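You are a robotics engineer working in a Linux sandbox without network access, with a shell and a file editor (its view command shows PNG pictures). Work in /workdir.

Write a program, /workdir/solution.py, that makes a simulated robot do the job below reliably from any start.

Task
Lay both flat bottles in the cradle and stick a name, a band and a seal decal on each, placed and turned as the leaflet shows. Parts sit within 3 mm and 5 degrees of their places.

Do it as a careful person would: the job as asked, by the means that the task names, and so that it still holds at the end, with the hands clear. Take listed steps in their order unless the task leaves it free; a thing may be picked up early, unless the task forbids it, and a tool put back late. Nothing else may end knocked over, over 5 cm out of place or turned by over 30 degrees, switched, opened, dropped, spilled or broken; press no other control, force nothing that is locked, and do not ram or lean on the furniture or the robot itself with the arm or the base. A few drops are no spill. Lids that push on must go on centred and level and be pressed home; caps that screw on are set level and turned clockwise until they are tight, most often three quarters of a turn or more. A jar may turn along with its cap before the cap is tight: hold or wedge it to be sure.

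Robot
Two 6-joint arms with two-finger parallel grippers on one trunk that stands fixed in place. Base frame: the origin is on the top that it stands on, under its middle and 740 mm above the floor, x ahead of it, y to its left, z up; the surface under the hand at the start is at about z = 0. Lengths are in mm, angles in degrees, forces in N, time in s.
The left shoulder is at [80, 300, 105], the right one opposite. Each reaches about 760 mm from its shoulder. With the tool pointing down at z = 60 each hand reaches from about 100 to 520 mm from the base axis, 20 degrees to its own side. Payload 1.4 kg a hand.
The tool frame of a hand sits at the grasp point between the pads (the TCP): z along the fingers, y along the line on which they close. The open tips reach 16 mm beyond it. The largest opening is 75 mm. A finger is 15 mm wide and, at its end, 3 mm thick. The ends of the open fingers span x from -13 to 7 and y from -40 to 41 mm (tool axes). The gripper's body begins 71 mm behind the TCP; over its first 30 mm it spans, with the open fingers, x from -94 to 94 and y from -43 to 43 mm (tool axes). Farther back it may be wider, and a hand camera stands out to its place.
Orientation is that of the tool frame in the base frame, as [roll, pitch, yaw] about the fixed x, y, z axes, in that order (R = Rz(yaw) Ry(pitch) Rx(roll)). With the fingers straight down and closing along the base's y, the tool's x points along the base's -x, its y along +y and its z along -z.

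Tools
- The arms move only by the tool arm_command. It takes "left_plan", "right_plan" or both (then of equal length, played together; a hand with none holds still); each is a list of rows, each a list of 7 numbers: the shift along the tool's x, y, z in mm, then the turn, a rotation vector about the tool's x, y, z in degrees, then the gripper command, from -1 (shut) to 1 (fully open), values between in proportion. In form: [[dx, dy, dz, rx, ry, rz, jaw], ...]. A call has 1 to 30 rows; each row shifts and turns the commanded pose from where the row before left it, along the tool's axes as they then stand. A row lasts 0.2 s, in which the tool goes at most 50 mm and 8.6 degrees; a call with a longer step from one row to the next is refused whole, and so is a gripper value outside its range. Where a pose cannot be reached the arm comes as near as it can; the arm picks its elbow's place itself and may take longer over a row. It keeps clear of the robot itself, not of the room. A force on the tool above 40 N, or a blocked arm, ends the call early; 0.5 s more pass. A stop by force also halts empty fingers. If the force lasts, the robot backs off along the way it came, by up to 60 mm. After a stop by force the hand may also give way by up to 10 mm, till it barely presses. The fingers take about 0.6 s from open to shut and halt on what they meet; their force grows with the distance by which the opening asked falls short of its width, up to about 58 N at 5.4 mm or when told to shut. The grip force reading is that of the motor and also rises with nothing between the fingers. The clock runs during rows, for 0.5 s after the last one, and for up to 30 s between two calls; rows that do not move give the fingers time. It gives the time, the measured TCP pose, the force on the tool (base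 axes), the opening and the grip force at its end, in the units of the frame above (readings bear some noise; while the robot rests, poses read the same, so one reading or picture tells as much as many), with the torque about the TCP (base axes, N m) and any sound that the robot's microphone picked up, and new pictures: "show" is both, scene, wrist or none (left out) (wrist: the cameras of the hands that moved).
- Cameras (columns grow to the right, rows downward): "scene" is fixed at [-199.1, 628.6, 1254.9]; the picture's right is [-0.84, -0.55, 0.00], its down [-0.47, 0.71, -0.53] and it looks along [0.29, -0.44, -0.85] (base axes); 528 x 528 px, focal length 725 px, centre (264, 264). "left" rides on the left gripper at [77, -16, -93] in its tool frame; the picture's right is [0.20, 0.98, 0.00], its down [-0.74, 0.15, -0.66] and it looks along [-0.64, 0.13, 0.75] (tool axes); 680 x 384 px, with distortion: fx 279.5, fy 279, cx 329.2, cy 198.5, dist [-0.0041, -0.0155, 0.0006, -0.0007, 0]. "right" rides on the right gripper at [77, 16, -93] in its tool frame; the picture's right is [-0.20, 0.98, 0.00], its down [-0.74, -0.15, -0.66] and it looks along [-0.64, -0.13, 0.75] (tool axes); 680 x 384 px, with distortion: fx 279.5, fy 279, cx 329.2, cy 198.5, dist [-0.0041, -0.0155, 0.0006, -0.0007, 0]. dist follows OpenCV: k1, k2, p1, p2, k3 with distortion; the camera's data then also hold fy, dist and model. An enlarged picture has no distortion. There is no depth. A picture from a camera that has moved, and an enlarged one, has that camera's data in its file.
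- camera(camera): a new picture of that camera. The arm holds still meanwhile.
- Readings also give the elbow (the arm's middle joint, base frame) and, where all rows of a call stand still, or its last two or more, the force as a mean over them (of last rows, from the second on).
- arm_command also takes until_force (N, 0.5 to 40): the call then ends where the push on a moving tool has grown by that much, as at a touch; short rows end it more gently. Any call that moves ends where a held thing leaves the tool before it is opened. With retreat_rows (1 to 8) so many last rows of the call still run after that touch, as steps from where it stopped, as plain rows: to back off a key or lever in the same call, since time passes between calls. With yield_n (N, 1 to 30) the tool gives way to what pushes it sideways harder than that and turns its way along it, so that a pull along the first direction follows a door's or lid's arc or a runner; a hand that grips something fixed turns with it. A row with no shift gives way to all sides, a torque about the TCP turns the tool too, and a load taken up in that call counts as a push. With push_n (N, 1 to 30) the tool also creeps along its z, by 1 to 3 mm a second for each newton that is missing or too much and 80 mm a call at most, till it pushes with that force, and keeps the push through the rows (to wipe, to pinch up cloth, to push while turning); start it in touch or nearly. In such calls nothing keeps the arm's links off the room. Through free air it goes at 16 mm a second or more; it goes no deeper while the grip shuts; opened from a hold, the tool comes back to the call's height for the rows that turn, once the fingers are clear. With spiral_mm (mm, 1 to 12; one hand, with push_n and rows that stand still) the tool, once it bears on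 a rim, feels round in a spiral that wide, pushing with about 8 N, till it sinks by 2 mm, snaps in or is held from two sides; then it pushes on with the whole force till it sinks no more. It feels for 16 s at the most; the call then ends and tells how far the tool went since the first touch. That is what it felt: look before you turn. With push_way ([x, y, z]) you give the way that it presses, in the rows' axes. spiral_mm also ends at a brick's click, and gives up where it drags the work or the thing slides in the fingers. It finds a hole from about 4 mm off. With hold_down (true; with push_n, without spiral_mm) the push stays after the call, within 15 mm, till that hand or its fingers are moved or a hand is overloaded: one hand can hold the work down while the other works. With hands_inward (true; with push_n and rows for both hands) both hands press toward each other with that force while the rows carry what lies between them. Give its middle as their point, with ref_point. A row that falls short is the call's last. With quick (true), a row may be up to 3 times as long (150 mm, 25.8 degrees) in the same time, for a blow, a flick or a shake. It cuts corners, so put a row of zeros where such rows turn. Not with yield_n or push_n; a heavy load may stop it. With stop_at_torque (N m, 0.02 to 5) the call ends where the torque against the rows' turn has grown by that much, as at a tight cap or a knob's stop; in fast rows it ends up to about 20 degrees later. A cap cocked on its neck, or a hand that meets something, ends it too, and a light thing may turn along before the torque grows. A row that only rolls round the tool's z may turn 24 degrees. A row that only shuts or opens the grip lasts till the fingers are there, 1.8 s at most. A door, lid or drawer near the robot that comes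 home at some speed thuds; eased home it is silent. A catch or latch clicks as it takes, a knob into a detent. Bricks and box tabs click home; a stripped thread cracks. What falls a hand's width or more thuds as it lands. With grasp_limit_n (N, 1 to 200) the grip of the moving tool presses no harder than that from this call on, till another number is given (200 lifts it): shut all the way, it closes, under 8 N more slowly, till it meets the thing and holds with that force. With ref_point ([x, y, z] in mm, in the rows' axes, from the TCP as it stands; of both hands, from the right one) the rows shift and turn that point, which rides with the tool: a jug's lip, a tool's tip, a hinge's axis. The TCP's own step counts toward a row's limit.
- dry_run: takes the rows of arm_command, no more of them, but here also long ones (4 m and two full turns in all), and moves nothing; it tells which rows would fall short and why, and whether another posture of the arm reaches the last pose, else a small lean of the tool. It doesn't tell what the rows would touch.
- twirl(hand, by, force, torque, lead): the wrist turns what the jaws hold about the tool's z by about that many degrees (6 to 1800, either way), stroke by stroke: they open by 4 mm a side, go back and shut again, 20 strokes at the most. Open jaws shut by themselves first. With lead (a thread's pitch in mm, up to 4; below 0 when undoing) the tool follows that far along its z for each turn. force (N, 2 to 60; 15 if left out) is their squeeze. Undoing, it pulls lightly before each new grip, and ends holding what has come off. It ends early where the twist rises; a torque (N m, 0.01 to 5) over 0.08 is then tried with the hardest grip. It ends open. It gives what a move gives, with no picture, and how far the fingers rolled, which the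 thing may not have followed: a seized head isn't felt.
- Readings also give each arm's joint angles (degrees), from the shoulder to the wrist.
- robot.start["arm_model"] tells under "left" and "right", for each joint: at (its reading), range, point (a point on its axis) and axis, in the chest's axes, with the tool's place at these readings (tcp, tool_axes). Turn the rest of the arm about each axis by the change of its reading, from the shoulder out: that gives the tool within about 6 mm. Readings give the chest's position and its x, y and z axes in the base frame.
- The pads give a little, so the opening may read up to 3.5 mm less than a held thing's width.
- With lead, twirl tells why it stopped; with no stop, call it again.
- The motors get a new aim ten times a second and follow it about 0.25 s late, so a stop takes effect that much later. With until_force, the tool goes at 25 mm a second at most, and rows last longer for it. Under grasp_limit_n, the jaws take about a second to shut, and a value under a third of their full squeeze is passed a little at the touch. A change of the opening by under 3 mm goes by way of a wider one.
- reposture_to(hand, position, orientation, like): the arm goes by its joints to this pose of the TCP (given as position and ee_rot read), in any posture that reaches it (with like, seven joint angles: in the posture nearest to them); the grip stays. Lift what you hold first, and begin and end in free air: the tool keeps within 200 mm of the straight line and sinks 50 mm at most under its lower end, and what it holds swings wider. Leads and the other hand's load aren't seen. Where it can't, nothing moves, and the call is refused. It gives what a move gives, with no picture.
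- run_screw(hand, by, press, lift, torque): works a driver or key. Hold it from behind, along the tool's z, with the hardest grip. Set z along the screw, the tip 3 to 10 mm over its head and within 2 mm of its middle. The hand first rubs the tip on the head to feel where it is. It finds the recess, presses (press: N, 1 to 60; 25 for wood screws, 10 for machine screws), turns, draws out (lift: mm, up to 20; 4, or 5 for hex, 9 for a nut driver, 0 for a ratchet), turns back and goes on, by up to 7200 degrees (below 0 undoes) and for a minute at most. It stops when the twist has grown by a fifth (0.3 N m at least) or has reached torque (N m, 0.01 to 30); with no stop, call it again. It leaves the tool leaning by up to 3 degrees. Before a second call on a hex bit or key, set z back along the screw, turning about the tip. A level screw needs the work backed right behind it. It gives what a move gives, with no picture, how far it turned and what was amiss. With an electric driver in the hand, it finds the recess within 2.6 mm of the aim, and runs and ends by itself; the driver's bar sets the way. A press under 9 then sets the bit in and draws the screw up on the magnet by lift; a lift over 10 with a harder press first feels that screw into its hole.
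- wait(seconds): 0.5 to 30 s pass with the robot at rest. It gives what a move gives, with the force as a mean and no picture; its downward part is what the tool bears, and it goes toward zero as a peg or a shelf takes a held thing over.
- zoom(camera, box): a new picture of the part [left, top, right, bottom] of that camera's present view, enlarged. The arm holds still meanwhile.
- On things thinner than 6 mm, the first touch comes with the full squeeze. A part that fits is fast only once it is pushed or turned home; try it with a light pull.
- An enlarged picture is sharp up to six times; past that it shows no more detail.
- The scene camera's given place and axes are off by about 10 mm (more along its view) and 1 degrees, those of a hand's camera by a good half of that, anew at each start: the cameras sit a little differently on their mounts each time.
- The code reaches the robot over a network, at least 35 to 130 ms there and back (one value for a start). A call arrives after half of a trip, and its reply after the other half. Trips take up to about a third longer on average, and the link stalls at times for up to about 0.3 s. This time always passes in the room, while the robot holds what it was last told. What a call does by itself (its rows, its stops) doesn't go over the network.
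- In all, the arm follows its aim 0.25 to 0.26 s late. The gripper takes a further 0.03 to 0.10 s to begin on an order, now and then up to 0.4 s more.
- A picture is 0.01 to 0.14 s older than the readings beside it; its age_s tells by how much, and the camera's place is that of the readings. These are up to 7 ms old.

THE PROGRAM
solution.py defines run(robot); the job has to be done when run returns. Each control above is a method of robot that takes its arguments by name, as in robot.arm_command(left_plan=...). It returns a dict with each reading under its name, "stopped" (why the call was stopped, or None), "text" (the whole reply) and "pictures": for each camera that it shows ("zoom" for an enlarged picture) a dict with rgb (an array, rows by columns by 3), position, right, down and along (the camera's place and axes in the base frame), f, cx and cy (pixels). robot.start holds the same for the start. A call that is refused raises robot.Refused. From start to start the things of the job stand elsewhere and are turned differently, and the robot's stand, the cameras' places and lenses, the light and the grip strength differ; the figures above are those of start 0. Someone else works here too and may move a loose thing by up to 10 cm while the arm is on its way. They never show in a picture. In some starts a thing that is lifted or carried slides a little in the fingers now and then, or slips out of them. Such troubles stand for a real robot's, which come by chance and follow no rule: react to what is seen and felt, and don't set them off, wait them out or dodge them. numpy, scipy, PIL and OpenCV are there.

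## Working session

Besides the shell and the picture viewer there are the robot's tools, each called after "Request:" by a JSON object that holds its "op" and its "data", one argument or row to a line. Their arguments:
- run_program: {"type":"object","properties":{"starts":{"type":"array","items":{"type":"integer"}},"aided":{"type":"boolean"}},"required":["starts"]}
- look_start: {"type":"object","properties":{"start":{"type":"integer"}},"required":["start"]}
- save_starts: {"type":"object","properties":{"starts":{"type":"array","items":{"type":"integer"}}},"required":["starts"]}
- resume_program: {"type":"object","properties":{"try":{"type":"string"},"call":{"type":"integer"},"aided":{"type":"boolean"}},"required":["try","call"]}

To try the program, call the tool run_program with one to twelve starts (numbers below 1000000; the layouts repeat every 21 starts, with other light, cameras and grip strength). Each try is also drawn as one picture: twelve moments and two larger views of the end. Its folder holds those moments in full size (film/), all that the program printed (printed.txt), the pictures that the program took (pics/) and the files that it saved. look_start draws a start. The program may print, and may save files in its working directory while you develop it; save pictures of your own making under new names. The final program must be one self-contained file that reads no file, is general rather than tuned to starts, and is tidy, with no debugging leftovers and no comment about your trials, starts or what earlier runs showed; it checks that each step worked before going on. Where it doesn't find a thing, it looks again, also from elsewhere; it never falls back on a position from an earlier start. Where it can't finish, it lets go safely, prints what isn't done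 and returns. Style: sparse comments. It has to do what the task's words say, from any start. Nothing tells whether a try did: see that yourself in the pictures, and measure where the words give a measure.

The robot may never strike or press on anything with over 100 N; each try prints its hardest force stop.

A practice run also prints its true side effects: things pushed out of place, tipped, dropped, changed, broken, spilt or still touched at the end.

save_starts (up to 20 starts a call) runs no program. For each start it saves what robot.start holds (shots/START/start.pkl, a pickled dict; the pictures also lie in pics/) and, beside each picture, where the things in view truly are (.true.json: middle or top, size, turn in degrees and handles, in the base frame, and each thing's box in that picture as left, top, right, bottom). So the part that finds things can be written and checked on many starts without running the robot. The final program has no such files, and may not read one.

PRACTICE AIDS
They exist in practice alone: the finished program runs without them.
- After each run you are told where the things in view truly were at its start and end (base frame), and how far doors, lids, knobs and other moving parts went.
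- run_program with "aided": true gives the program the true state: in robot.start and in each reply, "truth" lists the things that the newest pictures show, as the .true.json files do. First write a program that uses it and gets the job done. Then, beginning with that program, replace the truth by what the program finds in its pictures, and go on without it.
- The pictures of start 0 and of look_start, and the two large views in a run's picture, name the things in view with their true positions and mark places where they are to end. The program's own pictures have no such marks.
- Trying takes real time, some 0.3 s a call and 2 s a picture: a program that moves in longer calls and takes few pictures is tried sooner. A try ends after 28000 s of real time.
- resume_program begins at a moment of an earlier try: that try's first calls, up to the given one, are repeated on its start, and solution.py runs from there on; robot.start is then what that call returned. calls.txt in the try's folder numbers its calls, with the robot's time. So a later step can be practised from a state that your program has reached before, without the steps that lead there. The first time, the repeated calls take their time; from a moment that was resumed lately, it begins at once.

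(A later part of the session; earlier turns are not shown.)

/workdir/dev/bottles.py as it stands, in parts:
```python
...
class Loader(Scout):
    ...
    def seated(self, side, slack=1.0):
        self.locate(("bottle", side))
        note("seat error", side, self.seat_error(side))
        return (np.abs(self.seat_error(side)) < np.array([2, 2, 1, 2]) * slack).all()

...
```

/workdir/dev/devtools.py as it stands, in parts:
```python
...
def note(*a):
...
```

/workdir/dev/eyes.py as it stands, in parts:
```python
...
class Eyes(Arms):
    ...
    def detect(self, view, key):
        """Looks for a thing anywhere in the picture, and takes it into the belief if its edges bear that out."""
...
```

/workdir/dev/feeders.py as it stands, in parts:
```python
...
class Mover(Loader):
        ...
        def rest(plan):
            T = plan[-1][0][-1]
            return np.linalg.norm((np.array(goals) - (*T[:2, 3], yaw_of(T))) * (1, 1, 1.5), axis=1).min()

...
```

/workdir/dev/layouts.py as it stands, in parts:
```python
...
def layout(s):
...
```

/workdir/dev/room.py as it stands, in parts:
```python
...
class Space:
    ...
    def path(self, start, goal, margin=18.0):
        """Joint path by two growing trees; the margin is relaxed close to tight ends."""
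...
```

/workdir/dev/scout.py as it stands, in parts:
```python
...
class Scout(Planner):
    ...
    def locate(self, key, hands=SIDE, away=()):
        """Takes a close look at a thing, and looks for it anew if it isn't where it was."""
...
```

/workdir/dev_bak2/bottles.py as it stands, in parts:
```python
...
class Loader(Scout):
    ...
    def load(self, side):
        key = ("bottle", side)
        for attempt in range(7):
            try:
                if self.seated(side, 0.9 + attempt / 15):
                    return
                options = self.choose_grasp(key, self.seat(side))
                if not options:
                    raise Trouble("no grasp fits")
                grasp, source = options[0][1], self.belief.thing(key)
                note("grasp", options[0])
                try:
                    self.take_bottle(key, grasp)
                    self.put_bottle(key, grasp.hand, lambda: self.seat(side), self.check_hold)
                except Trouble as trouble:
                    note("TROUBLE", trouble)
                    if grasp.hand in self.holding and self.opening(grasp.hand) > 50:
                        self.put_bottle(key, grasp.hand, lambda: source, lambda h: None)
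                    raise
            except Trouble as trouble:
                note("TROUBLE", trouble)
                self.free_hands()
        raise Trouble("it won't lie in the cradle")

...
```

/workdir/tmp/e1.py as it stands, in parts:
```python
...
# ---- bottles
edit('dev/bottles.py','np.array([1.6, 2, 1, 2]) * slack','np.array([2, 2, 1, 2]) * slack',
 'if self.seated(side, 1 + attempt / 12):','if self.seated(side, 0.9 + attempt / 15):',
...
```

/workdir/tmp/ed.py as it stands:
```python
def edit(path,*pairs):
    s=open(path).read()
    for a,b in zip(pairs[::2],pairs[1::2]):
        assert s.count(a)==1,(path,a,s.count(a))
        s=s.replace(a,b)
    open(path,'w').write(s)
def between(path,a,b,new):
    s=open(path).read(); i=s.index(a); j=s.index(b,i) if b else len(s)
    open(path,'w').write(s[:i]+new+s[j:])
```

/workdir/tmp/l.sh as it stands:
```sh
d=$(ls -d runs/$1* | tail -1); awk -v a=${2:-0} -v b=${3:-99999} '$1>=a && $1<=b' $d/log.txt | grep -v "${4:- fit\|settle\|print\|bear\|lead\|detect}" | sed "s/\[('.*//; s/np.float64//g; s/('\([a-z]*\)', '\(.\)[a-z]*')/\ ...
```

```bash
cd /workdir; cat dev/things.py; cat dev/belief.py
```

```text
# ---------------------------------------------------------------- the things of the job (mm, in their own frames)

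Solid = namedtuple("Solid", "key corners colour least cut", defaults=[-1e9])
Decal = namedtuple("Decal", "length width on_feeder along turn flap steepest")

CRADLE = ("cradle",)
THINGS = [CRADLE] + [(kind, side) for kind in ("feeder", "bottle") for side in SIDE]
BED_Y, BED_Z, SEAT_X, SEAT_Z, BOTTLE_TOP = 68.0, 24.0, 3.2, 26.0, 34.0
LINER_Z, FEEDER_EDGE = 75.0, -40.7
DECALS = {"name": Decal(60.0, 22.0, (-32.5, 3.0), -21.0, 0.0, 20.0, 70),
          "band": Decal(44.0, 22.0, (-38.5, 44.0), -67.0, -90.0, 14.7, 55),
          "seal": Decal(38.0, 32.0, (-38.5, -42.0), 30.0, -90.0, 12.7, 55)}
FINGER = np.array([(5, 0, 16), (5, 1.8, 16), (-7, 2, 16), (-7, 0, 16),
                   (7, 0, -6), (7, 5.1, -6), (-19.4, 5.8, -6), (-19.4, -1.3, -6)])
# cuts across the bottle's body: place along it, half width, half height, radius of the corners
BOTTLE_CUTS = [(-87, 25.4, 13.7, 4.5), (-86, 28.1, 16.3, 6.2), (-84, 28.6, 17, 6.8), (51.3, 28.6, 17, 6.8),
               (55, 26.8, 16, 4), (59.7, 21.5, 14.8, 4), (61, 14.3, 13.9, 4)]


def bottle_shape(cuts=BOTTLE_CUTS):
    turns = np.radians([0, 30, 60, 90])
    return np.array([(x, s * (w - r + r * math.cos(a)), 17 + t * (h - r + r * math.sin(a)))
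                     for x, w, h, r in cuts for a in turns for s in (1, -1) for t in (1, -1)])


BOTTLE = bottle_shape()
HEEL_STOP = box(np.eye(4), (-92, -24, -2), (-87.3, 24, 17))  # behind a seated bottle, whose red it mirrors


def decal_shape(kind):
    a, b = DECALS[kind].length / 2, DECALS[kind].width / 2
    return np.array([(a, 0, 0), (0, b, 0), (-a, 0, 0), (0, -b, 0)]) if kind == "seal" else block(-a, a, -b, b, 0)


def finger_solids(hand, gap):
    return [Solid(("fingers", hand), (FINGER + (0, gap / 2, 0)) * (1, s, 1), "dark", 10, -3.0) for s in (1, -1)]


def cradle_solids(free):
    beds = [Solid(CRADLE, block(-82.4, 51.6, -29.2, 29.2, 18, BED_Z) + (0, SIDE[s] * BED_Y, 0), "blue", 10) for s in free]
    return beds + [Solid(CRADLE, block(-96, 92.2, -112.1, 112.1, 0, 4), "dark", 12)]


def feeder_solids(key, stock):
    return [Solid(key, block(FEEDER_EDGE, 38.6, -64, 64, LINER_Z), "white", 25)] + [
        Solid(key, apply(T, decal_shape(kind)), "warm", 20) for kind, T in stock if kind != "seal"]


def screens_of(key):
    """Boxes just inside a thing, which hide what lies behind it."""
    here = np.eye(4)
    if key[0] == "feeder":
        return [box(here, (-38, -63, 0), (37, 63, 73))]
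    if key[0] != "cradle":
        return [box(here, (-85, -26, 2), (50, 26, 32))]
    guides = [box(here, (x - 9, y - 4, 0), (x + 9, y + 4, 42)) for x in (40, -72) for y in (102, 34, -34, -102)]
    return guides + [box(here, (-92, y - 23, 0), (-85, y + 23, 42)) for y in (BED_Y, -BED_Y)]


# ---------------------------------------------------------------- finding things in a plan view

CELL = 3.0
PLAN = np.stack(np.meshgrid(np.arange(-30, 600, CELL), np.arange(-660, 660, CELL), indexing="ij"), -1)


def plan_view(view, camera, z):
    """How much each cell of a level plane looks red, blue, white or warm: 0 to 1, and where it is in sight."""
    Q = apply(inv(camera), np.dstack([PLAN, np.full(PLAN.shape[:2], z)]))
    uv = view.pixel(Q)
    seen = view.inside(uv) & ((Q[..., :2] ** 2).sum(2) < 2.4 * Q[..., 2] ** 2) & (Q[..., 2] > 0)
    seen &= sample(view.mask, uv) < 0.5
    r, g, b = np.moveaxis(sample(cv2.GaussianBlur(view.rgb.astype(np.float32), (0, 0), 0.9), uv), 2, 0)
    pale = np.minimum(np.minimum(r, g), b)
    near = seen & (PLAN[..., 0] < 380) & (np.abs(PLAN[..., 1]) < 540) & (np.maximum(r, b) < 1.6 * pale)
    table = np.percentile(pale[near], 55) if near.sum() > 200 else 110.0
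    looks = {"red": ((r - np.maximum(g, b)) / (r + 20) - 0.22) / 0.15,
             "blue": ((b - np.maximum(r, g)) / (b + 15) - 0.2) / 0.15,
             "white": (pale / table - 1.15) / 0.25, "warm": ((r - b) / (r + 20) - 0.2) / 0.15}
    return {name: np.clip(v, 0, 1).astype(np.float32) for name, v in looks.items()}, seen


def pattern(kind, stock=()):
    """Level of a thing's top, and rectangles (x0, x1, y0, y1) that must (+) or must not (-) have a look."""
    if kind == "bottle":
        return 24.0, [("red", -1, (-97, 71, -40, 40)), ("red", 1, (-87, 61, -30, 30))]
    if kind == "cradle":
        return BED_Z, [("blue", w, (-82 - e, 52 + e, y - 29 - e, y + 29 + e)) for y in (BED_Y, -BED_Y)
                       for w, e in ((-1, 10), (1, 0))]
    if kind == "leaflet":
        return 2.0, [("white", -1, (-24, 12, -240, 240)), ("white", 1, (0, 18, -210, 210))]
    parts = [("white", -1, (-51, 49, -74, 74)), ("white", 1, (-41, 39, -64, 64))]
    for kind, T in stock:
        corners = apply(T, decal_shape(kind) * (0.5 if kind == "seal" else 1))
        bounds = (corners[:, 0].min(), corners[:, 0].max(), corners[:, 1].min(), corners[:, 1].max())
        parts += [("white", -2, bounds)] if kind == "seal" else [("white", 0, bounds), ("warm", 2, bounds)]
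    return LINER_Z, parts


def best_match(plans, parts, yaws, region):
    """Place (x, y, yaw) where the pattern fits best, and how well, from 0 to 1 for a whole and flawless one."""
    n = int(max(math.hypot(max(map(abs, r[:2])), max(map(abs, r[2:]))) for *_, r in parts) / CELL) + 1
    u, v = np.meshgrid(*[np.arange(-n, n + 1) * CELL] * 2, indexing="ij")
    count = np.maximum(sum(seen for _, seen in plans), 1)
    signs = {name: (sum((2 * looks[name] - 1) * seen for looks, seen in plans) / count).astype(np.float32)
             for name, *_ in parts}
    best = (-1.0, None)
    for yaw in yaws:
        c, s = math.cos(math.radians(yaw)), math.sin(math.radians(yaw))
        x, y = c * u + s * v, c * v - s * u
        kernels = {name: np.zeros(u.shape, np.float32) for name in signs}
        for name, weight, (x0, x1, y0, y1) in parts:
            kernels[name][(x >= x0) & (x <= x1) & (y >= y0) & (y <= y1)] = weight
        score = sum(cv2.filter2D(signs[name], -1, k, borderType=cv2.BORDER_CONSTANT) for name, k in kernels.items())
        score = np.where(region, score, -1e9) / sum(np.abs(k).sum() for k in kernels.values())
        i = np.unravel_index(np.argmax(score), score.shape)
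        best = max(best, (float(score[i]), (*PLAN[i], yaw)), key=lambda b: b[0])
    return best


# ---------------------------------------------------------------- where things and hands truly are

Fit = namedtuple("Fit", "x P hits surprise")
Hits = namedtuple("Hits", "good tried weakest")
TRIM = np.array([0.0, 25.0, 80.0, 75.0, 90.0, 0.0])
MASSES = [(1, (0, 0, 130), 1.3), (2, (-50, 0, 125), 1.0), (3, (-40, 0, 60), 0.45), (4, (0, 0, 0), 0.4),
          (5, (5, 0, 85), 0.7)]


def gravity_torque(hand, q):
    F, s = link_frames(hand, q), SIDE[hand]
    axes = [-s * F[0][:3, 2], F[1][:3, 1], F[2][:3, 1], F[3][:3, 1], -s * F[4][:3, 0], -s * F[5][:3, 2]]
    torque = np.zeros(6)
    for k, centre, mass in MASSES:
        p = apply(F[k], centre)
        for j in range(k + 1):
            d = p - F[j][:3, 3]
            torque[j] += 0.00981 * mass * (d[0] * axes[j][1] - d[1] * axes[j][0])
    return torque


def tally(points):
    """Counts edge points, each given by the way it faces and by its miss; also the share of near ones for the worst way."""
    ways, miss = points[:, :2] / (np.linalg.norm(points[:, :2], axis=1)[:, None] + 1e-9), points[:, 2:]
    near, tried = (w.T @ ways + 3 * np.eye(2) for w in (ways * (miss < 2), ways))
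    return Hits(int((miss < 1.1).sum()), len(points), float(np.linalg.eigvals(np.linalg.solve(tried, near)).real.min()))


class Stance:
    """An arm as its motors read it; `lag` is command less reading."""

    def __init__(self, hand, q, lag=np.zeros(6), gap=75.0):
        self.hand, self.q, self.gap = hand, q, gap
        self.read, self.load, self.push = forward(hand, q)[:3, 3], gravity_torque(hand, q), np.tanh(lag / 0.2)
        self.side = (np.tanh(self.load / (1, 0.4, 1, 0.1, 0.1, 1)) - (0, 1, 1, 1, 0, 0)) * (0, 1, 0, 1, 1, 0)


class Belief:
    """Kalman filter over the arms' errors, the cameras' mounts and the places of things."""

    def __init__(self, mounts):
        self.mounts, self.at, self.rest, self.known = mounts, {}, {}, set()
        self.x, self.P, self.prior = np.zeros(0), np.zeros((0, 0)), np.zeros(0)
        self.trim = {h: Stance(h, TRIM) for h in SIDE}
        for h in SIDE:
            self.set((h, "base"), (1.8, 1.8, 1.8, 0.35, 0.6, 0.4), (0, 0, 0, 0, -1, 0))
            self.set((h, "joint"), (0.4, 0.6, 0.7, 3.2, 2.0, 3.0))
            self.set((h, "sag"), (0.01, 0.03, 0.07, 0.22, 0.25, 0.25), (0, 0.06, 0.03, 0.43, 0.65, 0.4))
            self.set((h, "play"), (0.06,) * 6, (-0.14, -0.05, -0.04, -0.06, -0.05, -0.07))
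            self.set((h, "backlash"), (0.01, 0.22, 0.01, 0.12, 0.12, 0.01), (0, 0.15, 0, 0.08, 0.08, 0))
            self.set((h, "mount"), (4, 4, 11, 0.6, 0.6, 0.6))
            self.set((h, "now"), (0.1,) * 6)

    def set(self, key, sigma, value=0.0):
        if key not in self.at:
            n = len(self.x)
            self.at[key] = np.arange(n, n + len(sigma))
            self.x, self.P, self.prior = (np.pad(a, (0, len(sigma))) for a in (self.x, self.P, self.prior))
        i = self.at[key]
        self.x[i], self.P[i], self.P[:, i] = value, 0, 0
        self.P[i, i], self.prior[i] = np.square(sigma), sigma if key[0] in SIDE else 30
        self.known.add(key)

    def doubt(self, keep):
        """Keeps only this share of what the pictures have told, before they are gone through again."""
        P = np.linalg.inv(keep * np.linalg.inv(self.P) + (1 - keep) * np.diag(self.prior ** -2))
        self.P = (P + P.T) / 2

    def forget(self, key):
        """The states stay in place, unused until the thing is set anew."""
        self.known.discard(key)

    def loosen(self, key, sigma):
        i = self.at[key]
        self.P[i, i] += np.square(sigma)

    def moved(self, hand, degrees):
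        """The part of an arm's error that no model covers fades as the arm moves."""
        i, keep = self.at[hand, "now"], math.exp(-degrees / 25) * 0.9
        self.x[i] *= keep
        self.P[i] *= keep
        self.P[:, i] *= keep
        self.P[i, i] += 0.1 ** 2 * (1 - keep ** 2)

    def base(self, hand, x):
        """An arm's errors grow from a posture in which its tool is about where it is read."""
        bent = forward(hand, TRIM + x[self.at[hand, "joint"]] + x[self.at[hand, "sag"]] * self.trim[hand].load)
        return pose(None, self.trim[hand].read) @ twist(x[self.at[hand, "base"]]) @ pose(None, -bent[:3, 3])

    def bias(self, st, x):
        part = {k: x[self.at[st.hand, k]] for k in ("joint", "sag", "play", "backlash", "now")}
        return part["joint"] + part["now"] + part["sag"] * st.load + part["play"] * st.push + part["backlash"] * st.side

    def tool(self, st, x=None):
        x = self.x if x is None else x
        return self.base(st.hand, x) @ forward(st.hand, st.q + self.bias(st, x))

    def joints(self, hand, T, lag=np.zeros(6)):
        """Readings at which the tool is truly at T."""
        q = inverse(hand, inv(self.base(hand, self.x)) @ T)
        return None if q is None else q - self.bias(Stance(hand, q, lag), self.x)

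    def mount(self, hand, x=None):
        return self.mounts[hand] @ twist((self.x if x is None else x)[self.at[hand, "mount"]])

    def camera(self, view, x=None):
        return self.tool(view.stance, x) @ self.mount(view.stance.hand, x)

    def thing(self, key, x=None):
        """A lying thing's pose in the room; a held one's pose in the tool's frame."""
        v = (self.x if x is None else x)[self.at[key]]
        return self.rest[key] @ twist(v) if key[0] == "held" else flat_pose(*v, self.rest.get(key, 0.0))

    def seen_from(self, view, key, x=None):
        x = self.x if x is None else x
        if key[0] in ("fingers", "held"):
            T = inv(self.mount(key[1], x))
            return T @ self.thing(key, x) if key[0] == "held" else T
        return inv(self.camera(view, x)) @ self.thing(key, x)

    def slope(self, view, key):
        """How a thing's pose in the camera's frame changes with the state."""
        parts = [key] if key in self.at else []
        parts += [(view.stance.hand, k) for k in ("mount", "base", "joint", "sag", "play", "backlash", "now")]
        J, back = np.zeros((6, len(self.x))), inv(self.seen_from(view, key))
        for i in np.concatenate([self.at[k] for k in parts]):
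            x = self.x.copy()
            x[i] += 0.01
            D = self.seen_from(view, key, x) @ back
            J[:, i] = np.r_[D[:3, 3], D[2, 1], D[0, 2], D[1, 0]] / 0.01
        return J

    def attach(self, view, key):
        """A thing that was just placed by a picture shares the error of that picture's camera."""
        J, i = self.slope(view, key), self.at[key]
        weight = np.c_[np.eye(3), np.cross(np.eye(3), self.seen_from(view, key)[:3, 3]).T]
        weight = np.r_[weight, np.c_[np.zeros((3, 3)), 60 * np.eye(3)]]
        own, F = weight @ J[:, i], np.eye(len(self.x))
        J[:, i] = 0
        F[i] -= np.linalg.lstsq(own, weight @ J, rcond=None)[0]
        self.P = F @ self.P @ F.T

    def covered(self, view, Q, x=None):
        """Which points, given in the camera's frame, are hidden by fingers, arms or things."""
        boxes = [(self.seen_from(view, key, x) @ T, half) for key, (T, half) in view.screens]
        balls = placed(inv(self.camera(view, x)), view.balls)
        return (sample(view.mask, view.pixel(Q)) > 0.5) | behind_boxes(Q, boxes) | behind_balls(Q, balls)

    def contours(self, view, solids, x):
        """For each solid, the points of its outline that should be in sight."""
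        out = []
        for solid in solids:
            T = self.seen_from(view, solid.key, x)
            p, normal = outline(view, T, solid.corners)
            ok = p[:, 2] > solid.cut
            if solid.key[0] != "fingers" and len(p):
                ok &= ~self.covered(view, apply(T, p), x)
            if solid.key[0] == "bottle" and self.rest[solid.key]:
                ok &= ~behind_boxes(1.3 * apply(T, p), [(T @ HEEL_STOP[0], HEEL_STOP[1])])
            if ok.any():
                out.append((solid, p[ok], normal[ok], view.pixel(apply(T, p[ok]))))
        return out

    def gradient(self, view, key, p, normal, x, slopes):
        Q = apply(self.seen_from(view, key, x), p)
        g = np.c_[normal, -(normal * Q[:, :2]).sum(1) / Q[:, 2]] * view.f[0] / Q[:, 2:]
        return view.pixel(Q), np.c_[g, np.cross(Q, g)] @ slopes[key]

    def search(self, view, solids, slopes):
        """Tries out the few ways in which the picture is most uncertain; gives the best state and its roughness."""
        parts = self.contours(view, solids, self.x)
        if sum(len(p) for _, p, _, _ in parts) < 12:
            return self.x, 0.0
        J = np.concatenate([np.stack([self.gradient(view, s.key, p, n * 0 + e, self.x, slopes)[1] for e in np.eye(2)], 1)
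                            for s, p, n, _ in parts])
        root = np.linalg.cholesky(self.P)
        U, S, Vt = np.linalg.svd(J.reshape(-1, len(self.x)) @ root, full_matrices=False)
        spread = S / math.sqrt(len(J))
        n = min(int((spread > 2).sum()), 4)
        if not n:
            return self.x, 3 * spread[0]
        step = max(2.5, (np.prod(6.6 * spread[:n]) / 30000) ** (1 / n))
        z = np.stack(np.meshgrid(*[np.arange(-int(3.3 * s / step), int(3.3 * s / step) + 1) * step / s
                                   for s in spread[:n]]), -1).reshape(-1, n)
        z = z[(z ** 2).sum(1) < 11].astype(np.float32)
        modes, score, k = (U[:, :n] * S[:n]).reshape(-1, 2, n).astype(np.float32), -0.4 * (z ** 2).sum(1), 0
        every = len(J) // 160 + 1
        for solid, p, normal, uv in parts:
            at = uv[::every].astype(np.float32) + np.einsum("nij,hj->hni", modes[k:k + len(p):every], z)
            fall = -(sample(colour_slope(view, solid.colour, 0.6 * step), at) * normal[::every]).sum(2)
            score += np.clip(fall / (2 * solid.least), -0.3, 1).sum(1)
            k += len(p)
        return self.x + root @ Vt[:n].T @ z[np.argmax(score)], 1.5 * step + 3 * spread[n]

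    def fit(self, view, solids):
        """State and covariance that agree with the picture, and for each thing how many of its edge points did."""
        slopes = {k: self.slope(view, k) for k in {s.key for s in solids}}
        x, reach = self.search(view, solids, slopes)
        grain = max(1.0, view.f[0] / 400)
        x, reach, info = x.copy(), np.clip(reach, 4 * grain, 14 * grain), np.linalg.inv(self.P)
        while True:
            found, hits = [], {}
            for solid, p, normal, uv in self.contours(view, solids, x):
                offset, steep = find_edges(colour_map(view, solid.colour), uv, normal, reach, solid.least)
                found.append((solid.key, p, normal, uv + normal * offset[:, None], steep > 0))
            for scale in (reach / 2.5, reach / 4, reach / 5):
                H, pull, points = info.copy(), info @ (x - self.x), {}
                for key, p, normal, edge, met in found:
                    uv, J = self.gradient(view, key, p, normal, x, slopes)
                    r = ((uv - edge) * normal).sum(1)
                    w = met / (1 + (r / scale) ** 2) ** 1.5 / (2.5 * scale) ** 2
                    H += J.T @ (J * w[:, None])
                    pull += J.T @ (w * r)
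                    ways = J[:, self.at[key][:2]] if key in self.at else normal
                    points.setdefault(key, []).append(np.c_[ways, np.where(met, np.abs(r) / grain, 9)])
                x -= np.linalg.solve(H, pull)
            if reach <= 2.5 * grain:
                P, hits = np.linalg.inv(H), {key: tally(np.concatenate(rows)) for key, rows in points.items()}
                return Fit(x, (P + P.T) / 2, hits, float((x - self.x) @ info @ (x - self.x)))
            reach = max(2.5 * grain, reach * 0.6)
```

```bash
cd /workdir; cat tmp/g.py; ls runs/124_start43/ov | head -60 | tr '\n' ' '; sh tmp/l.sh 124_start43 95 200 'settle\|print\|bear\|lead\|try' | head -60; cat dev/layouts.py; python dev/layouts.py 2>/dev/null | head -30
```

```text
import sys,cv2,numpy as np,glob
# g.py cols scale files...
n=int(sys.argv[1]); sc=float(sys.argv[2]); fs=sys.argv[3:]
ims=[cv2.resize(cv2.imread(f),None,fx=sc,fy=sc,interpolation=cv2.INTER_AREA if sc<1 else cv2.INTER_CUBIC) for f in fs]
h=max(i.shape[0] for i in ims); w=max(i.shape[1] for i in ims); P=[]
for f,i in zip(fs,ims):
    c=np.zeros((h,w,3),np.uint8); c[:i.shape[0],:i.shape[1]]=i
    cv2.putText(c,f.split('/')[-1][:-4],(3,14),0,0.5,(0,255,255),1); P.append(c)
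while len(P)%n: P.append(np.zeros((h,w,3),np.uint8))
cv2.imwrite('/workdir/tmp/a.png',np.vstack([np.hstack(P[k:k+n]) for k in range(0,len(P),n)]))
014.jpg 023.jpg 025.jpg 027.jpg 030.jpg 032.jpg 034.jpg 035.jpg 035print.jpg 037.jpg 038.jpg 038print.jpg 040.jpg 041.jpg 041print.jpg 044.jpg 045.jpg 045print.jpg 047.jpg 048.jpg 048print.jpg 051.jpg 056.jpg 059.jpg 061.jpg 067.jpg 070.jpg 074.jpg 081.jpg 087.jpg 094.jpg 097.jpg 102.jpg 104.jpg 106.jpg 110.jpg 113.jpg 118.jpg 125.jpg 132.jpg 143.jpg 146.jpg 148.jpg 152.jpg 154.jpg 156.jpg 172.jpg 174.jpg 177.jpg 179.jpg 180match.jpg 184.jpg 186.jpg 188.jpg 202.jpg 203.jpg 208.jpg 213.jpg 222.jpg 222match.jpg 97 fit {bottle-r: [99, 128, 0.69]} 1.1
97 seat error right [ 50. -352.85 -26. -146.75]
97 grasp (0.0, Grasp(hand='right', flip=0, lean=0, along=-10))
102 fit {bottle-r: [134, 144, 0.84]} 0.7
104 fit {bottle-r: [133, 143, 0.84]} 0.5
106 fit {bottle-r: [146, 167, 0.81]} 0.8
110 fit {held-r: [102, 123, 0.77]} 0.4
110 held [ 0.62 -0. -0.16 0.04 -0.21 0.24]
113 fit {('cradle',): [9, 19, 0.55], feeder-l: [38, 54, 0.65], feeder-r: [24, 36, 0.68], bottle-l: [53, 60, 0.93], held-r: [106, 123, 0.77]} 5.9
113 held [ 0.81 0.12 0.07 0.06 -0.17 0.27]
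118 fit {('cradle',): [8, 17, 0.55], feeder-l: [37, 54, 0.7], feeder-r: [20, 34, 0.67], bottle-l: [53, 59, 1.0], held-r: [103, 124, 0.76]} 1.3
118 held [ 1.19 0.12 -0.18 0.01 0.09 0.25]
125 fit {('cradle',): [7, 17, 0.5], feeder-l: [27, 47, 0.66], feeder-r: [18, 27, 0.65], bottle-l: [45, 51, 1.0], held-r: [104, 125, 0.76]} 0.8
125 held [ 1.3 0.15 -0.05 0.02 -0.06 0.28]
132 fit {('cradle',): [5, 14, 0.5], feeder-l: [21, 34, 0.63], feeder-r: [6, 16, 0.5], bottle-l: [30, 34, 1.0], held-r: [95, 126, 0.73]} 6.1
132 held [1.1 0.17 0.23 0.01 1. 0.29]
143 fit {('cradle',): [65, 123, 0.52], feeder-l: [60, 71, 0.78], feeder-r: [37, 47, 0.73], bottle-l: [16, 23, 0.79], bottle-r: [74, 129, 0.54]} 6.1
143 seat error right [ 0.01 0.88 0. -0.9 ]
144 CHECKPOINT bottles 144 t 223.2
146 fit {('cradle',): [49, 70, 0.27], feeder-l: [191, 225, 0.88], bottle-l: [63, 64, 1.0], bottle-r: [6, 29, 0.43]} 2.9
146 fit {('cradle',): [49, 70, 0.27], feeder-l: [191, 225, 0.88], bottle-l: [63, 64, 1.0]} 2.8
146 effort left 21.427298077604654 70 [289.22 159.31 36.63]
148 fit {('cradle',): [53, 58, 0.82], feeder-r: [227, 242, 0.89]} 3.9
148 effort right 67.738974359861 0.0 [ 318.9 -243.56 -13.67]
148 better place 25.54181870267835 Hold(hand='right', end=-1, tilt=55) (array([ 330. , -218.56]), -36.0)
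152 fit {('cradle',): [13, 17, 0.8], feeder-r: [113, 163, 0.68]} 1.7
154 fit {('cradle',): [13, 18, 0.76], feeder-r: [111, 164, 0.69]} 2.4
156 fit {('cradle',): [9, 9, 1.0], feeder-r: [140, 204, 0.72]} 3.3
168 conveyed [ 321.23 -209.02 -33.85] 
172 fit {('cradle',): [48, 63, 0.77]} 1.8
172 detect feeder-r [ 321. -210. -35.] 0.0 192 218 0.82 [ 320.31 -208.36 -33.68]
174 fit {('cradle',): [46, 67, 0.63], feeder-r: [215, 237, 0.83]} 4.1
174 slid Hold(hand='right', end=-1, tilt=55) [34.92 20.07] [ 320.18 -208.67 -33.75] 
174 effort right 33.08461747899104 0.0 [ 320.18 -208.67 -33.75]
174 better place 3.084617478991042 None False
175 CHECKPOINT feeders 175 t 284.5
177 fit {('cradle',): [66, 113, 0.55], feeder-l: [201, 224, 0.85], bottle-l: [138, 144, 0.9], bottle-r: [1, 45, 0.11]} 0.9
177 fit {('cradle',): [66, 113, 0.55], feeder-l: [201, 224, 0.85], bottle-l: [138, 144, 0.9]} 0.9
177 seat error left [0.19 0.02 0. 0.02]
179 fit {('cradle',): [57, 61, 0.94], feeder-l: [224, 252, 0.9], bottle-l: [48, 48, 1.0]} 1.6
180 measure r name-l 0.92 [ 0. 0.06 -0.02] 1.0 true None 
180 name-l 3.8087313991566476 Pinch(hand='right', flip=1, skew=0, pick=40, lay=50)
184 fit {feeder-l: [129, 163, 0.74], bottle-l: [98, 113, 0.58]} 7.7
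186 fit {feeder-l: [125, 153, 0.77], bottle-l: [85, 100, 0.47]} 2.9
188 fit {feeder-l: [113, 149, 0.79], bottle-l: [51, 64, 0.54]} 1.2
196 stand [-5.07 9.23] 9.818992232452668
198 measure r name-l 0.16 [0. 0. 0.] 0.0 true None 
200 lookout 52.94574824548203
import json
import functools
@functools.cache
def layout(s):
    T={}
    for c in ['scene','left','right']:
        for t in json.load(open(f'/workdir/shots/{s}/pics/000_{c}.true.json'))['things']:
            T[(t['name'],tuple(t['centre']))]=t
    L={'y0':{2:-60}.get(s)}
    for (n,c),t in T.items():
        if n=='decal squeegee': L['y0']=c[1]
    for (n,c),t in T.items():
        h='left' if c[1]>L['y0'] else 'right'
        if n=='decal feeder': L['feeder',h]=(c[0],c[1],t['yaw']+90)
        if n=='flat red bottle': L['bottle',h]=(c[0],c[1],t['yaw']+90)
        if n=='leaflet': L['leaflet']=(c[0],c[1],t['yaw']+90)
        for k in ('name','band','seal'):
            if n.endswith(k+' decal'): L[k,h]=c[:2]
    return L
```

```bash
cd /workdir; python tmp/g.py 2 1 runs/124_start43/ov/097.jpg runs/124_start43/ov/051.jpg runs/124_start43/ov/143.jpg runs/124_start43/ov/094.jpg; python - <<'E'
import sys; sys.path.insert(0,'dev')
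from layouts import layout
for s in range(21):
    try:
        L=layout(s); print(s,L['y0'],[tuple(round(v) for v in L.get(('bottle',h),())) for h in ('left','right')],[tuple(round(v) for v in L.get(('feeder',h),())) for h in ('left','right')])
    except Exception as e: print(s,e)
E
```

```text
0 -60.0 [(265, 335, 30), (325, -428, 0)] [(294, 105, 30), (244, -303, -13)]
1 -10.0 [(241, 342, 28), (241, -416, 33)] [(289, 160, 37), (318, -244, -14)]
2 -60 [(293, 352, 13), (167, -470, 16)] [(191, 183, -37), (256, -303, 14)]
3 -60.0 [(280, 294, -8), (299, -386, -13)] [(174, 163, 9), (291, -209, -24)]
4 -60.0 [(314, 345, 12), (270, -455, 19)] [(229, 176, -4), (299, -232, -7)]
5 -10.0 [(250, 411, -12), (214, -400, 14)] [(296, 174, 6), (211, -250, 3)]
6 40.0 [(137, 461, 14), (302, -356, 15)] [(297, 266, -16), (253, -196, 5)]
7 -60.0 [(345, 309, 31), (247, -464, 29)] [(140, 148, 35), (264, -287, 37)]
8 40.0 [(241, 347, 25), (356, -270, 26)] [(277, 193, 11), (156, -208, 1)]
9 -60.0 [(248, 301, 2), (318, -441, -2)] [(158, 181, -2), (302, -307, -17)]
10 -60.0 [(255, 325, -1), (272, -406, -16)] [(233, 173, -18), (293, -227, -7)]
11 40.0 [(135, 467, -3), (297, -353, 33)] [(289, 286, 17), (194, -183, -9)]
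12 -60.0 [(271, 341, 22), (115, -485, 11)] [(305, 176, 18), (313, -222, 9)]
13 40.0 [(129, 470, -16), (279, -267, 7)] [(271, 241, 32), (323, -128, -12)]
14 40.0 [(120, 464, -19), (324, -354, -2)] [(334, 247, -1), (237, -196, -13)]
15 -60.0 [(211, 353, -25), (288, -381, -30)] [(177, 184, 30), (326, -224, -5)]
16 40.0 [(250, 444, -10), (329, -350, -12)] [(256, 288, -17), (228, -195, -36)]
17 -60.0 [(248, 346, 17), (232, -425, -29)] [(307, 181, 4), (283, -224, -16)]
18 40.0 [(279, 387, 43), (243, -385, 18)] [(281, 190, 11), (260, -208, 22)]
19 40.0 [(229, 364, 8), (302, -304, -4)] [(300, 204, 30), (188, -151, 28)]
20 [Errno 2] No such file or directory: '/workdir/shots/20/pics/000_scene.true.json'
```

View /workdir/tmp/a.png

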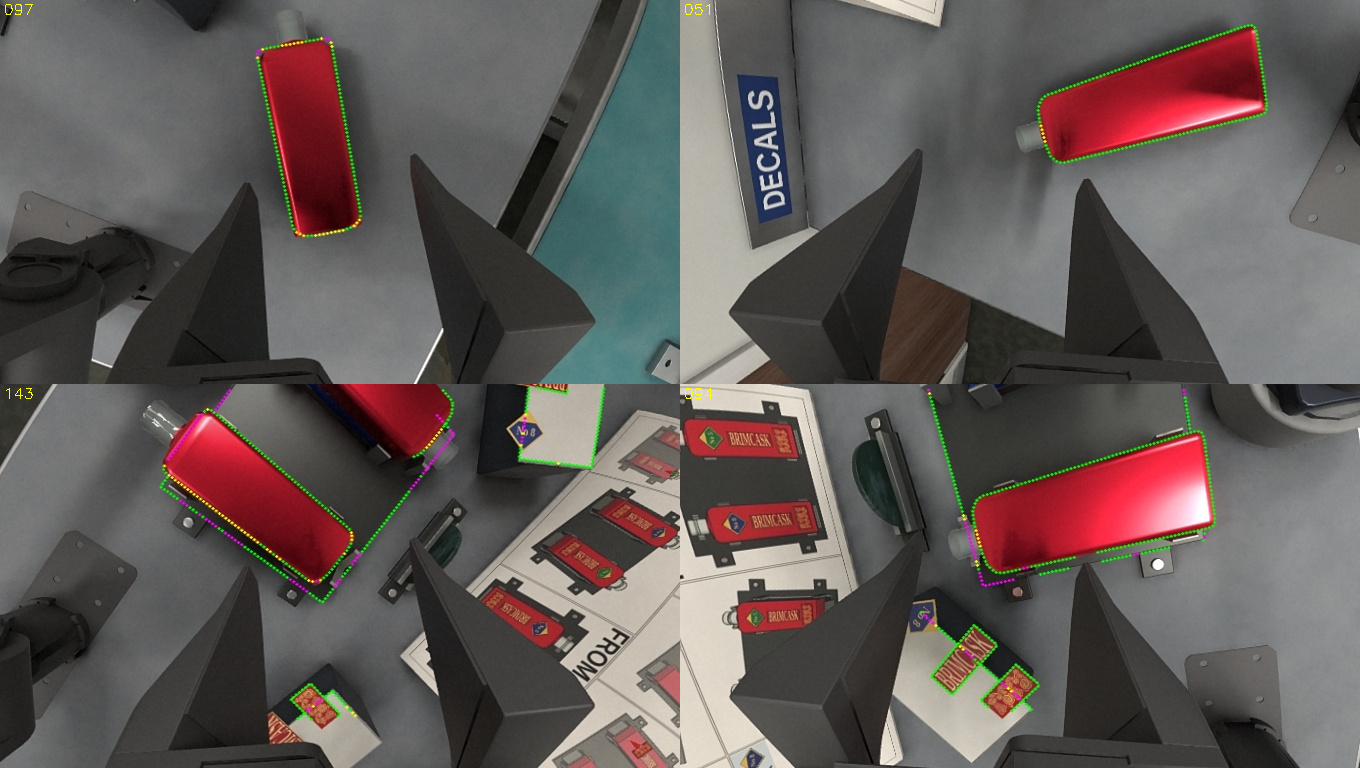

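```bash
cd /workdir; python - <<'E'
import sys; sys.path.insert(0,'tmp')
from ed import *
edit('dev/bottles.py','''        self.locate(("bottle", side))
        note("seat error"''','''        key = ("bottle", side)
        view = self.locate(key)
        if not self.belief.rest[key]:
            self.detect(view, key)  # only from near do the shoulders tell the neck from the heel
        note("seat error"''')
E
sh tmp/l.sh 124_start31 350 420 ' fit\|print\|lead' | cut -c1-150; ls runs/124_start31/ov | awk -F'[a-z.]' '$1>=375 && $1<=420' | tr '\n' ' '
```

```text
350 measure r band-l 0.97 [ 0.03 0.14 -0.04] 1.0 true None 
350 band-l 0.4 Pinch(hand='left', flip=1, skew=0, pick=45, lay=50)
357 try [ 1.1 -1.1 0. -0.1 -0. -0.2]
358 try [-0.1 -0. 0.3 0.1 0.1 0.1]
358 settle 1 [-0.1 -0. 0.3 0.1 0.1 0.1]
359 loose 67 128 0.8 119 1.2
360 try [ 0.1 1.3 1.3 -0.1 0.3 0.1]
361 try [-1. 0.5 0.3 -0. 0. 0.1]
361 settle 1 [-1. 0.5 0.3 -0. 0. 0.1]
363 try [-0.2 0.7 0.3 -0. 0.1 0.1]
363 settle 0 [-0.2 0.7 0.3 -0. 0.1 0.1]
364 try [-0.1 -1.5 -0.1 -0.1 0. -0.1]
365 try [-0. -1. -0.2 -0. 0.1 -0. ]
365 settle 1 [-0. -1. -0.2 -0. 0.1 -0. ]
367 stand [-1.95 4.59] 4.630936384320814
369 measure l band-l 0.14 [0. 0. 0.] 0.0 true None 
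371 lookout 29.173515075743513
373 loose 121 248 2.6 129 0.3
373 loose 120 230 2.6 130 0.3
375 try [-0.1 -0.8 0.3 -0.1 0. 0.1]
375 settle 0 [-0.1 -0.8 0.3 -0.1 0. 0.1]
377 try [-0.1 0.2 0.5 -0.1 -0. 0.1]
377 settle 0 [-0.1 0.2 0.5 -0.1 -0. 0.1]
379 try [-0.5 0.2 0. -0.1 -0. -0. ]
379 settle 0 [-0.5 0.2 0. -0.1 -0. -0. ]
381 bear [0.3, 0.1, 6.4] [-1.7 1.1 -0.9 0.3 0.3 -0.1]
383 measure r band-l 0.93 [ 0.01 1. -0.19] 0.2 true ([2.0, 2.0], 0, 66.0, 0) 
383 pin 71 ((11.228325744122838), (12, 330, 0, (14.728154046799837), 26.995791290529382, (2.312959581845348)))
388 try [ 7.3 -9.7 14.4 -1.9 0.8 0.6]
388 settle 0 [ 7.3 -9.7 14.4 -1.9 0.8 0.6]
390 bear [-0.1, -1.3, 1.4] [15.3 -3.2 -9.2 -1.1 -4.5 -0.2]
393 bear [-0.7, -0.1, 1.3] [14.9 -3.5 -8.3 -1.1 -4.5 0. ]
396 bear [1.2, -1.5, 2.0] [15.4 -3.1 -9. -1.1 -4.5 -0.2]
397 let go [-5.79 3.76] 8.3 33 9 [-9.24 0.86] [[-9.2, 0.9], [-9.2, 0.9], [-9.2, 0.9], [-18.7, 0.9]]
407 measure r band-l 0.24 [0. 0. 0.] 0.0 true None 
410 measure r band-l 0.25 [0. 0. 0.] 0.0 true None 
413 measure r band-l 0.17 [0. 0. 0.] 0.0 true None 
414 CHECKPOINT bandleft 414 t 751.4
416 seat error right [-0.74 0.85 0. -0.26]
420 measure r band-r 0.87 [-0.16 -0.06 0.08] 1.0 true None 
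420 band-r 8.35 Pinch(hand='left', flip=1, skew=-15, pick=40, lay=50)
376.jpg 379.jpg 383.jpg 383match.jpg 387.jpg 406.jpg 407.jpg 409.jpg 410.jpg 412.jpg 413.jpg 416.jpg 419.jpg 420match.jpg 
```

```bash
cd /workdir; sed -n 383,398p runs/124_start31/calls.txt | cut -c1-260; cat dev/move.py; python tmp/g.py 2 1 runs/124_start31/ov/387.jpg runs/124_start31/ov/383.jpg
```

```text
383 684.7 s zoom
384 686.5 s arm_command
385 688.7 s arm_command
386 689.5 s reposture_to
387 689.6 s camera
388 693.0 s arm_command
389 696.0 s arm_command
390 698.2 s arm_command
391 699.7 s arm_command
392 703.5 s arm_command
393 705.7 s arm_command
394 707.1 s arm_command
395 710.9 s arm_command
396 713.1 s arm_command
397 714.5 s arm_command
398 715.8 s arm_command


# ---------------------------------------------------------------- moving the arms

TIP = np.array([-1.0, 0.0, 16.0])
DROOP = np.array([0.0, -0.06, -0.1, -0.02, 0.0, 0.0])
STIFFNESS = np.array([80.0, 80.0, 80.0, 10.0, 10.0, 10.0])  # N m per radian
JOINT_SETS = [list(c) for n in (1, 2, 3, 4, 6) for c in itertools.combinations(range(6), n)]


class Trouble(Exception):
    pass


def read_pose(reply, hand):
    R = Rotation.from_euler("xyz", reply[hand + "_ee_rot"], degrees=True).as_matrix()
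    return pose(R, reply[hand + "_position"])


def read_joints(reply, hand):
    q = np.delete(np.array(reply[hand + "_joint angles"], float), 2)
    solved = inverse(hand, read_pose(reply, hand))
    return q if solved is None or np.abs(solved - q).max() > 0.5 else (q + solved) / 2


def slack(hand, q):
    """How far each joint trails its command."""
    return (0.23, 0.21, 0.2, 0.55, 0.48, 0.34) + (0, 0.066, 0.06, 0, 0, 0) * np.abs(gravity_torque(hand, q))


def tip_error(now, goal):
    turn = untwist(pose(goal[:3, :3] @ now[:3, :3].T))[3:]
    return np.r_[apply(goal, TIP) - apply(now, TIP), turn]


def bearing(hand, q, force):
    """The command under which the fingertips push with a force where they stand."""
    J = np.array([tip_error(forward(hand, q), forward(hand, q + e * 0.01))[:3] * 100 for e in np.eye(6)])
    give = np.degrees(np.degrees(J @ force / 1000) / STIFFNESS)
    return np.clip(q + give + np.tanh(give / 0.3) * slack(hand, q), LIMITS[:, 0] + 0.3, LIMITS[:, 1] - 0.3)


def shifted(T, x=0.0, y=0.0, z=0.0):
    return pose(None, (x, y, z)) @ T


class Arms:
    """Keeps track of both arms' commands and brings the tools to true poses."""

    def __init__(self, robot):
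        self.robot, self.reply = robot, robot.start
        self.cmd = {h: self.q(h) for h in SIDE}
        self.gap = {h: self.opening(h) for h in SIDE}
        self.adrift = set(SIDE)
        self.lens = {h: View(robot.start["pictures"][h]) for h in SIDE}
        self.belief = Belief({h: inv(read_pose(self.reply, h)) @ self.lens[h].told for h in SIDE})

    def q(self, h):
        return read_joints(self.reply, h)

    def opening(self, h):
        return self.reply[h + "_finger_gap"]

    def stance(self, h):
        return Stance(h, self.q(h), self.cmd[h] - self.q(h), self.opening(h))

    def tool(self, h):
        return self.belief.tool(self.stance(h))

    def rows(self, h, start, plan, gaps):
        """Rows as the robot rounds them, and the command that they truly lead to."""
        aim, rows = forward(h, start), []
        for q, gap in zip(plan, gaps):
            v = untwist(inv(aim) @ forward(h, q))
            v = np.r_[v[:3].round(1), v[3:].round(2)]
            aim = aim @ twist(v)
            rows.append([*map(float, v), float(min(1.0, gap / 37.5 - 1))])
        end = inverse(h, aim)
        return rows, plan[-1] if end is None or np.abs(end - plan[-1]).max() > 0.5 else end

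    def divided(self, h, a, b, mm):
        """Joint commands from a to b, in steps that fit into a row."""
        for n in itertools.count(int(np.abs(b - a).max() / 8) + 1):
            qs = [a + (b - a) * k / n for k in range(1, n + 1)]
            steps = np.array(self.rows(h, a, qs, [0] * n)[0])
            if np.linalg.norm(steps[:, :3], axis=1).max() < mm and np.linalg.norm(steps[:, 3:6], axis=1).max() < 8.2:
                return qs

    def send(self, h, way, gaps=None, mm=35.0, **options):
        """Plays joint commands, at least one row for each; tells whether the arm went through with them.

        The robot may take a bending decal for one that has left the fingers, so that stop doesn't end the move."""
        legs = zip([self.cmd[h], *way], way, [self.gap[h]] * len(way) if gaps is None else gaps)
        plan, gaps = zip(*[(q, gap) for a, b, gap in legs for q in self.divided(h, a, b, mm)])
        before, done, pinching = self.q(h), True, self.opening(h) < 3
        for k in range(0, len(plan), 30):
            rows, self.cmd[h] = self.rows(h, self.cmd[h], plan[k:k + 30], gaps[k:k + 30])
            self.reply = self.robot.arm_command(**{h + "_plan": rows}, **options)
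            self.gap[h] = gaps[k + len(rows) - 1]
            if self.reply["stopped"] or "out of reach" in self.reply["text"]:
                note("stopped:", self.reply["stopped"] or self.reply["text"].split("out of reach")[-1][40:150].replace("\n", " "))
                self.cmd[h], done = self.q(h), False
                self.adrift.add(h)
                alarm = re.search(r"row (\d+).*left the tool", self.reply["stopped"] or "")
                if alarm and pinching:
                    k += max(int(alarm[1]), 1)
                    done = k >= len(plan) or self.send(h, plan[k:] + plan[-1:], gaps[k:] + gaps[-1:], mm, **options)
                break
        self.belief.moved(h, np.abs(self.q(h) - before).max())
        return done

    def grip(self, h, gap, **options):
        self.send(h, [self.cmd[h]], [gap], **options)

    def resync(self, h):
        """Rows are relative, so stops and rounding lead the command astray; this sets it anew as an absolute pose."""
        T = forward(h, self.cmd[h])
        position, angles = T[:3, 3].round(), Rotation.from_matrix(T[:3, :3]).as_euler("xyz", degrees=True).round(1)
        q = inverse(h, pose(Rotation.from_euler("xyz", angles, degrees=True).as_matrix(), position))
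        if q is None:
            return
        try:
            self.reply = self.robot.reposture_to(hand=h, position=position.tolist(), orientation=angles.tolist(),
                                                 like=np.insert(q, 2, 0).tolist())
            self.cmd[h] = q
            self.adrift.discard(h)
        except self.robot.Refused:
            pass

    def follow(self, h, way, mm=35.0):
        """Goes along a path that is straight in the joints."""
        done = self.send(h, way[1:] + way[-1:], mm=mm)
        if done and h in self.adrift:
            self.resync(h)
        return done

    def glide(self, h, targets, mm=5.0, beyond=0.0):
        """Goes in straight lines through true poses, each joint led by its slack and at most `beyond` its limit."""
        A, at, cmd, plan = self.tool(h), self.q(h), self.cmd[h], []
        for T in targets:
            v = untwist(inv(A) @ T)
            n = int(max(np.linalg.norm(v[:3]) / mm, np.linalg.norm(v[3:]) / 4)) + 1
            for k in range(1, n + 1):
                q = self.belief.joints(h, A @ twist(v * k / n), cmd - at)
                if joint_room(q) < 0.3 - beyond or np.abs(q - at).max() > 25:
                    raise Trouble("a pose is out of reach")
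                moving = np.abs(q - at) > 0.15
                cmd = np.where(moving, q + np.sign(q - at) * slack(h, q) + DROOP, cmd)
                at = np.where(moving, q, at)
                plan.append(np.clip(cmd, LIMITS[:, 0] + 0.3, LIMITS[:, 1] - 0.3))
            A = T
        return self.send(h, plan + plan[-1:])

    def settle(self, h, T, tol=0.9, tries=8, care=(1, 1, 1)):
        """Nudges as few joints as will do, since each one moves in small jerks. Gives the tip's distance.

        Care: how much a miss counts along each of the tool's axes."""
        weight = np.diag([1, 1, 1, 0.55, 0.55, 0.55])
        weight[:3, :3] = np.diag(care) @ T[:3, :3].T
        for left in range(tries, -1, -1):
            miss = weight @ tip_error(self.tool(h), T)
            off = np.linalg.norm(miss[:3])
            note("    try", miss.round(1))
            if not left or off > 15 or (off < tol and np.linalg.norm(miss[3:]) < 0.85 / min(care)):
                note("  settle", tries - left, miss.round(1))
                return off
            q, best = self.q(h), (np.inf, None)
            J = np.array([weight @ tip_error(forward(h, q), forward(h, q + e * 0.01)) * 100 for e in np.eye(6)]).T
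            for joints in JOINT_SETS:
                A, step = J[:, joints], np.zeros(6)
                step[joints] = np.linalg.solve(A.T @ A + 0.05 * np.eye(len(joints)), A.T @ miss)
                cost = np.sum((J @ step - miss) ** 2) + 0.13 ** 2 * np.sum(A ** 2)
                if cost < best[0] and np.abs(step[joints]).min() > 0.12 and joint_room(q + step) > 1.1:
                    best = cost, step
            if best[1] is None:
                return off
            step, lag, play = best[1], self.cmd[h] - q - DROOP, slack(h, q)
            lead = np.maximum(play, np.sign(step) * lag - 0.5 * np.abs(step)) * np.sign(step)
            cmd = q + DROOP + np.where(step != 0, step + lead, np.clip(lag, -0.6 * play, 0.6 * play))
            if not self.send(h, [cmd, cmd]):
                return off

    def bear(self, h, newtons):
        """Presses the fingertips down. Gives the force felt."""
        q = self.q(h)
        give = bearing(h, q, (0, 0, -newtons)) - q
        n = int(np.abs(give).max() / 2) + 3
        self.send(h, [q + give * min(k / n, 1) for k in range(1, n + 4)])
        note("  bear", self.reply[h + "_ft_force"], tip_error(forward(h, q), forward(h, self.q(h))).round(1))
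        return self.reply[h + "_ft_force"][2]

    def ease(self, h):
        q, give = self.q(h), self.cmd[h] - self.q(h)
        n = int(np.abs(give).max() / 2) + 3
        self.send(h, [q + give * k / n for k in range(n - 1, -1, -1)])
        if h in self.adrift:
            self.resync(h)

    def reach(self, h, T, mm=5.0, tol=0.9, tries=8):
        if not self.glide(h, [T], mm):
            raise Trouble("the %s arm was stopped" % h)
        return self.settle(h, T, tol, tries)
```

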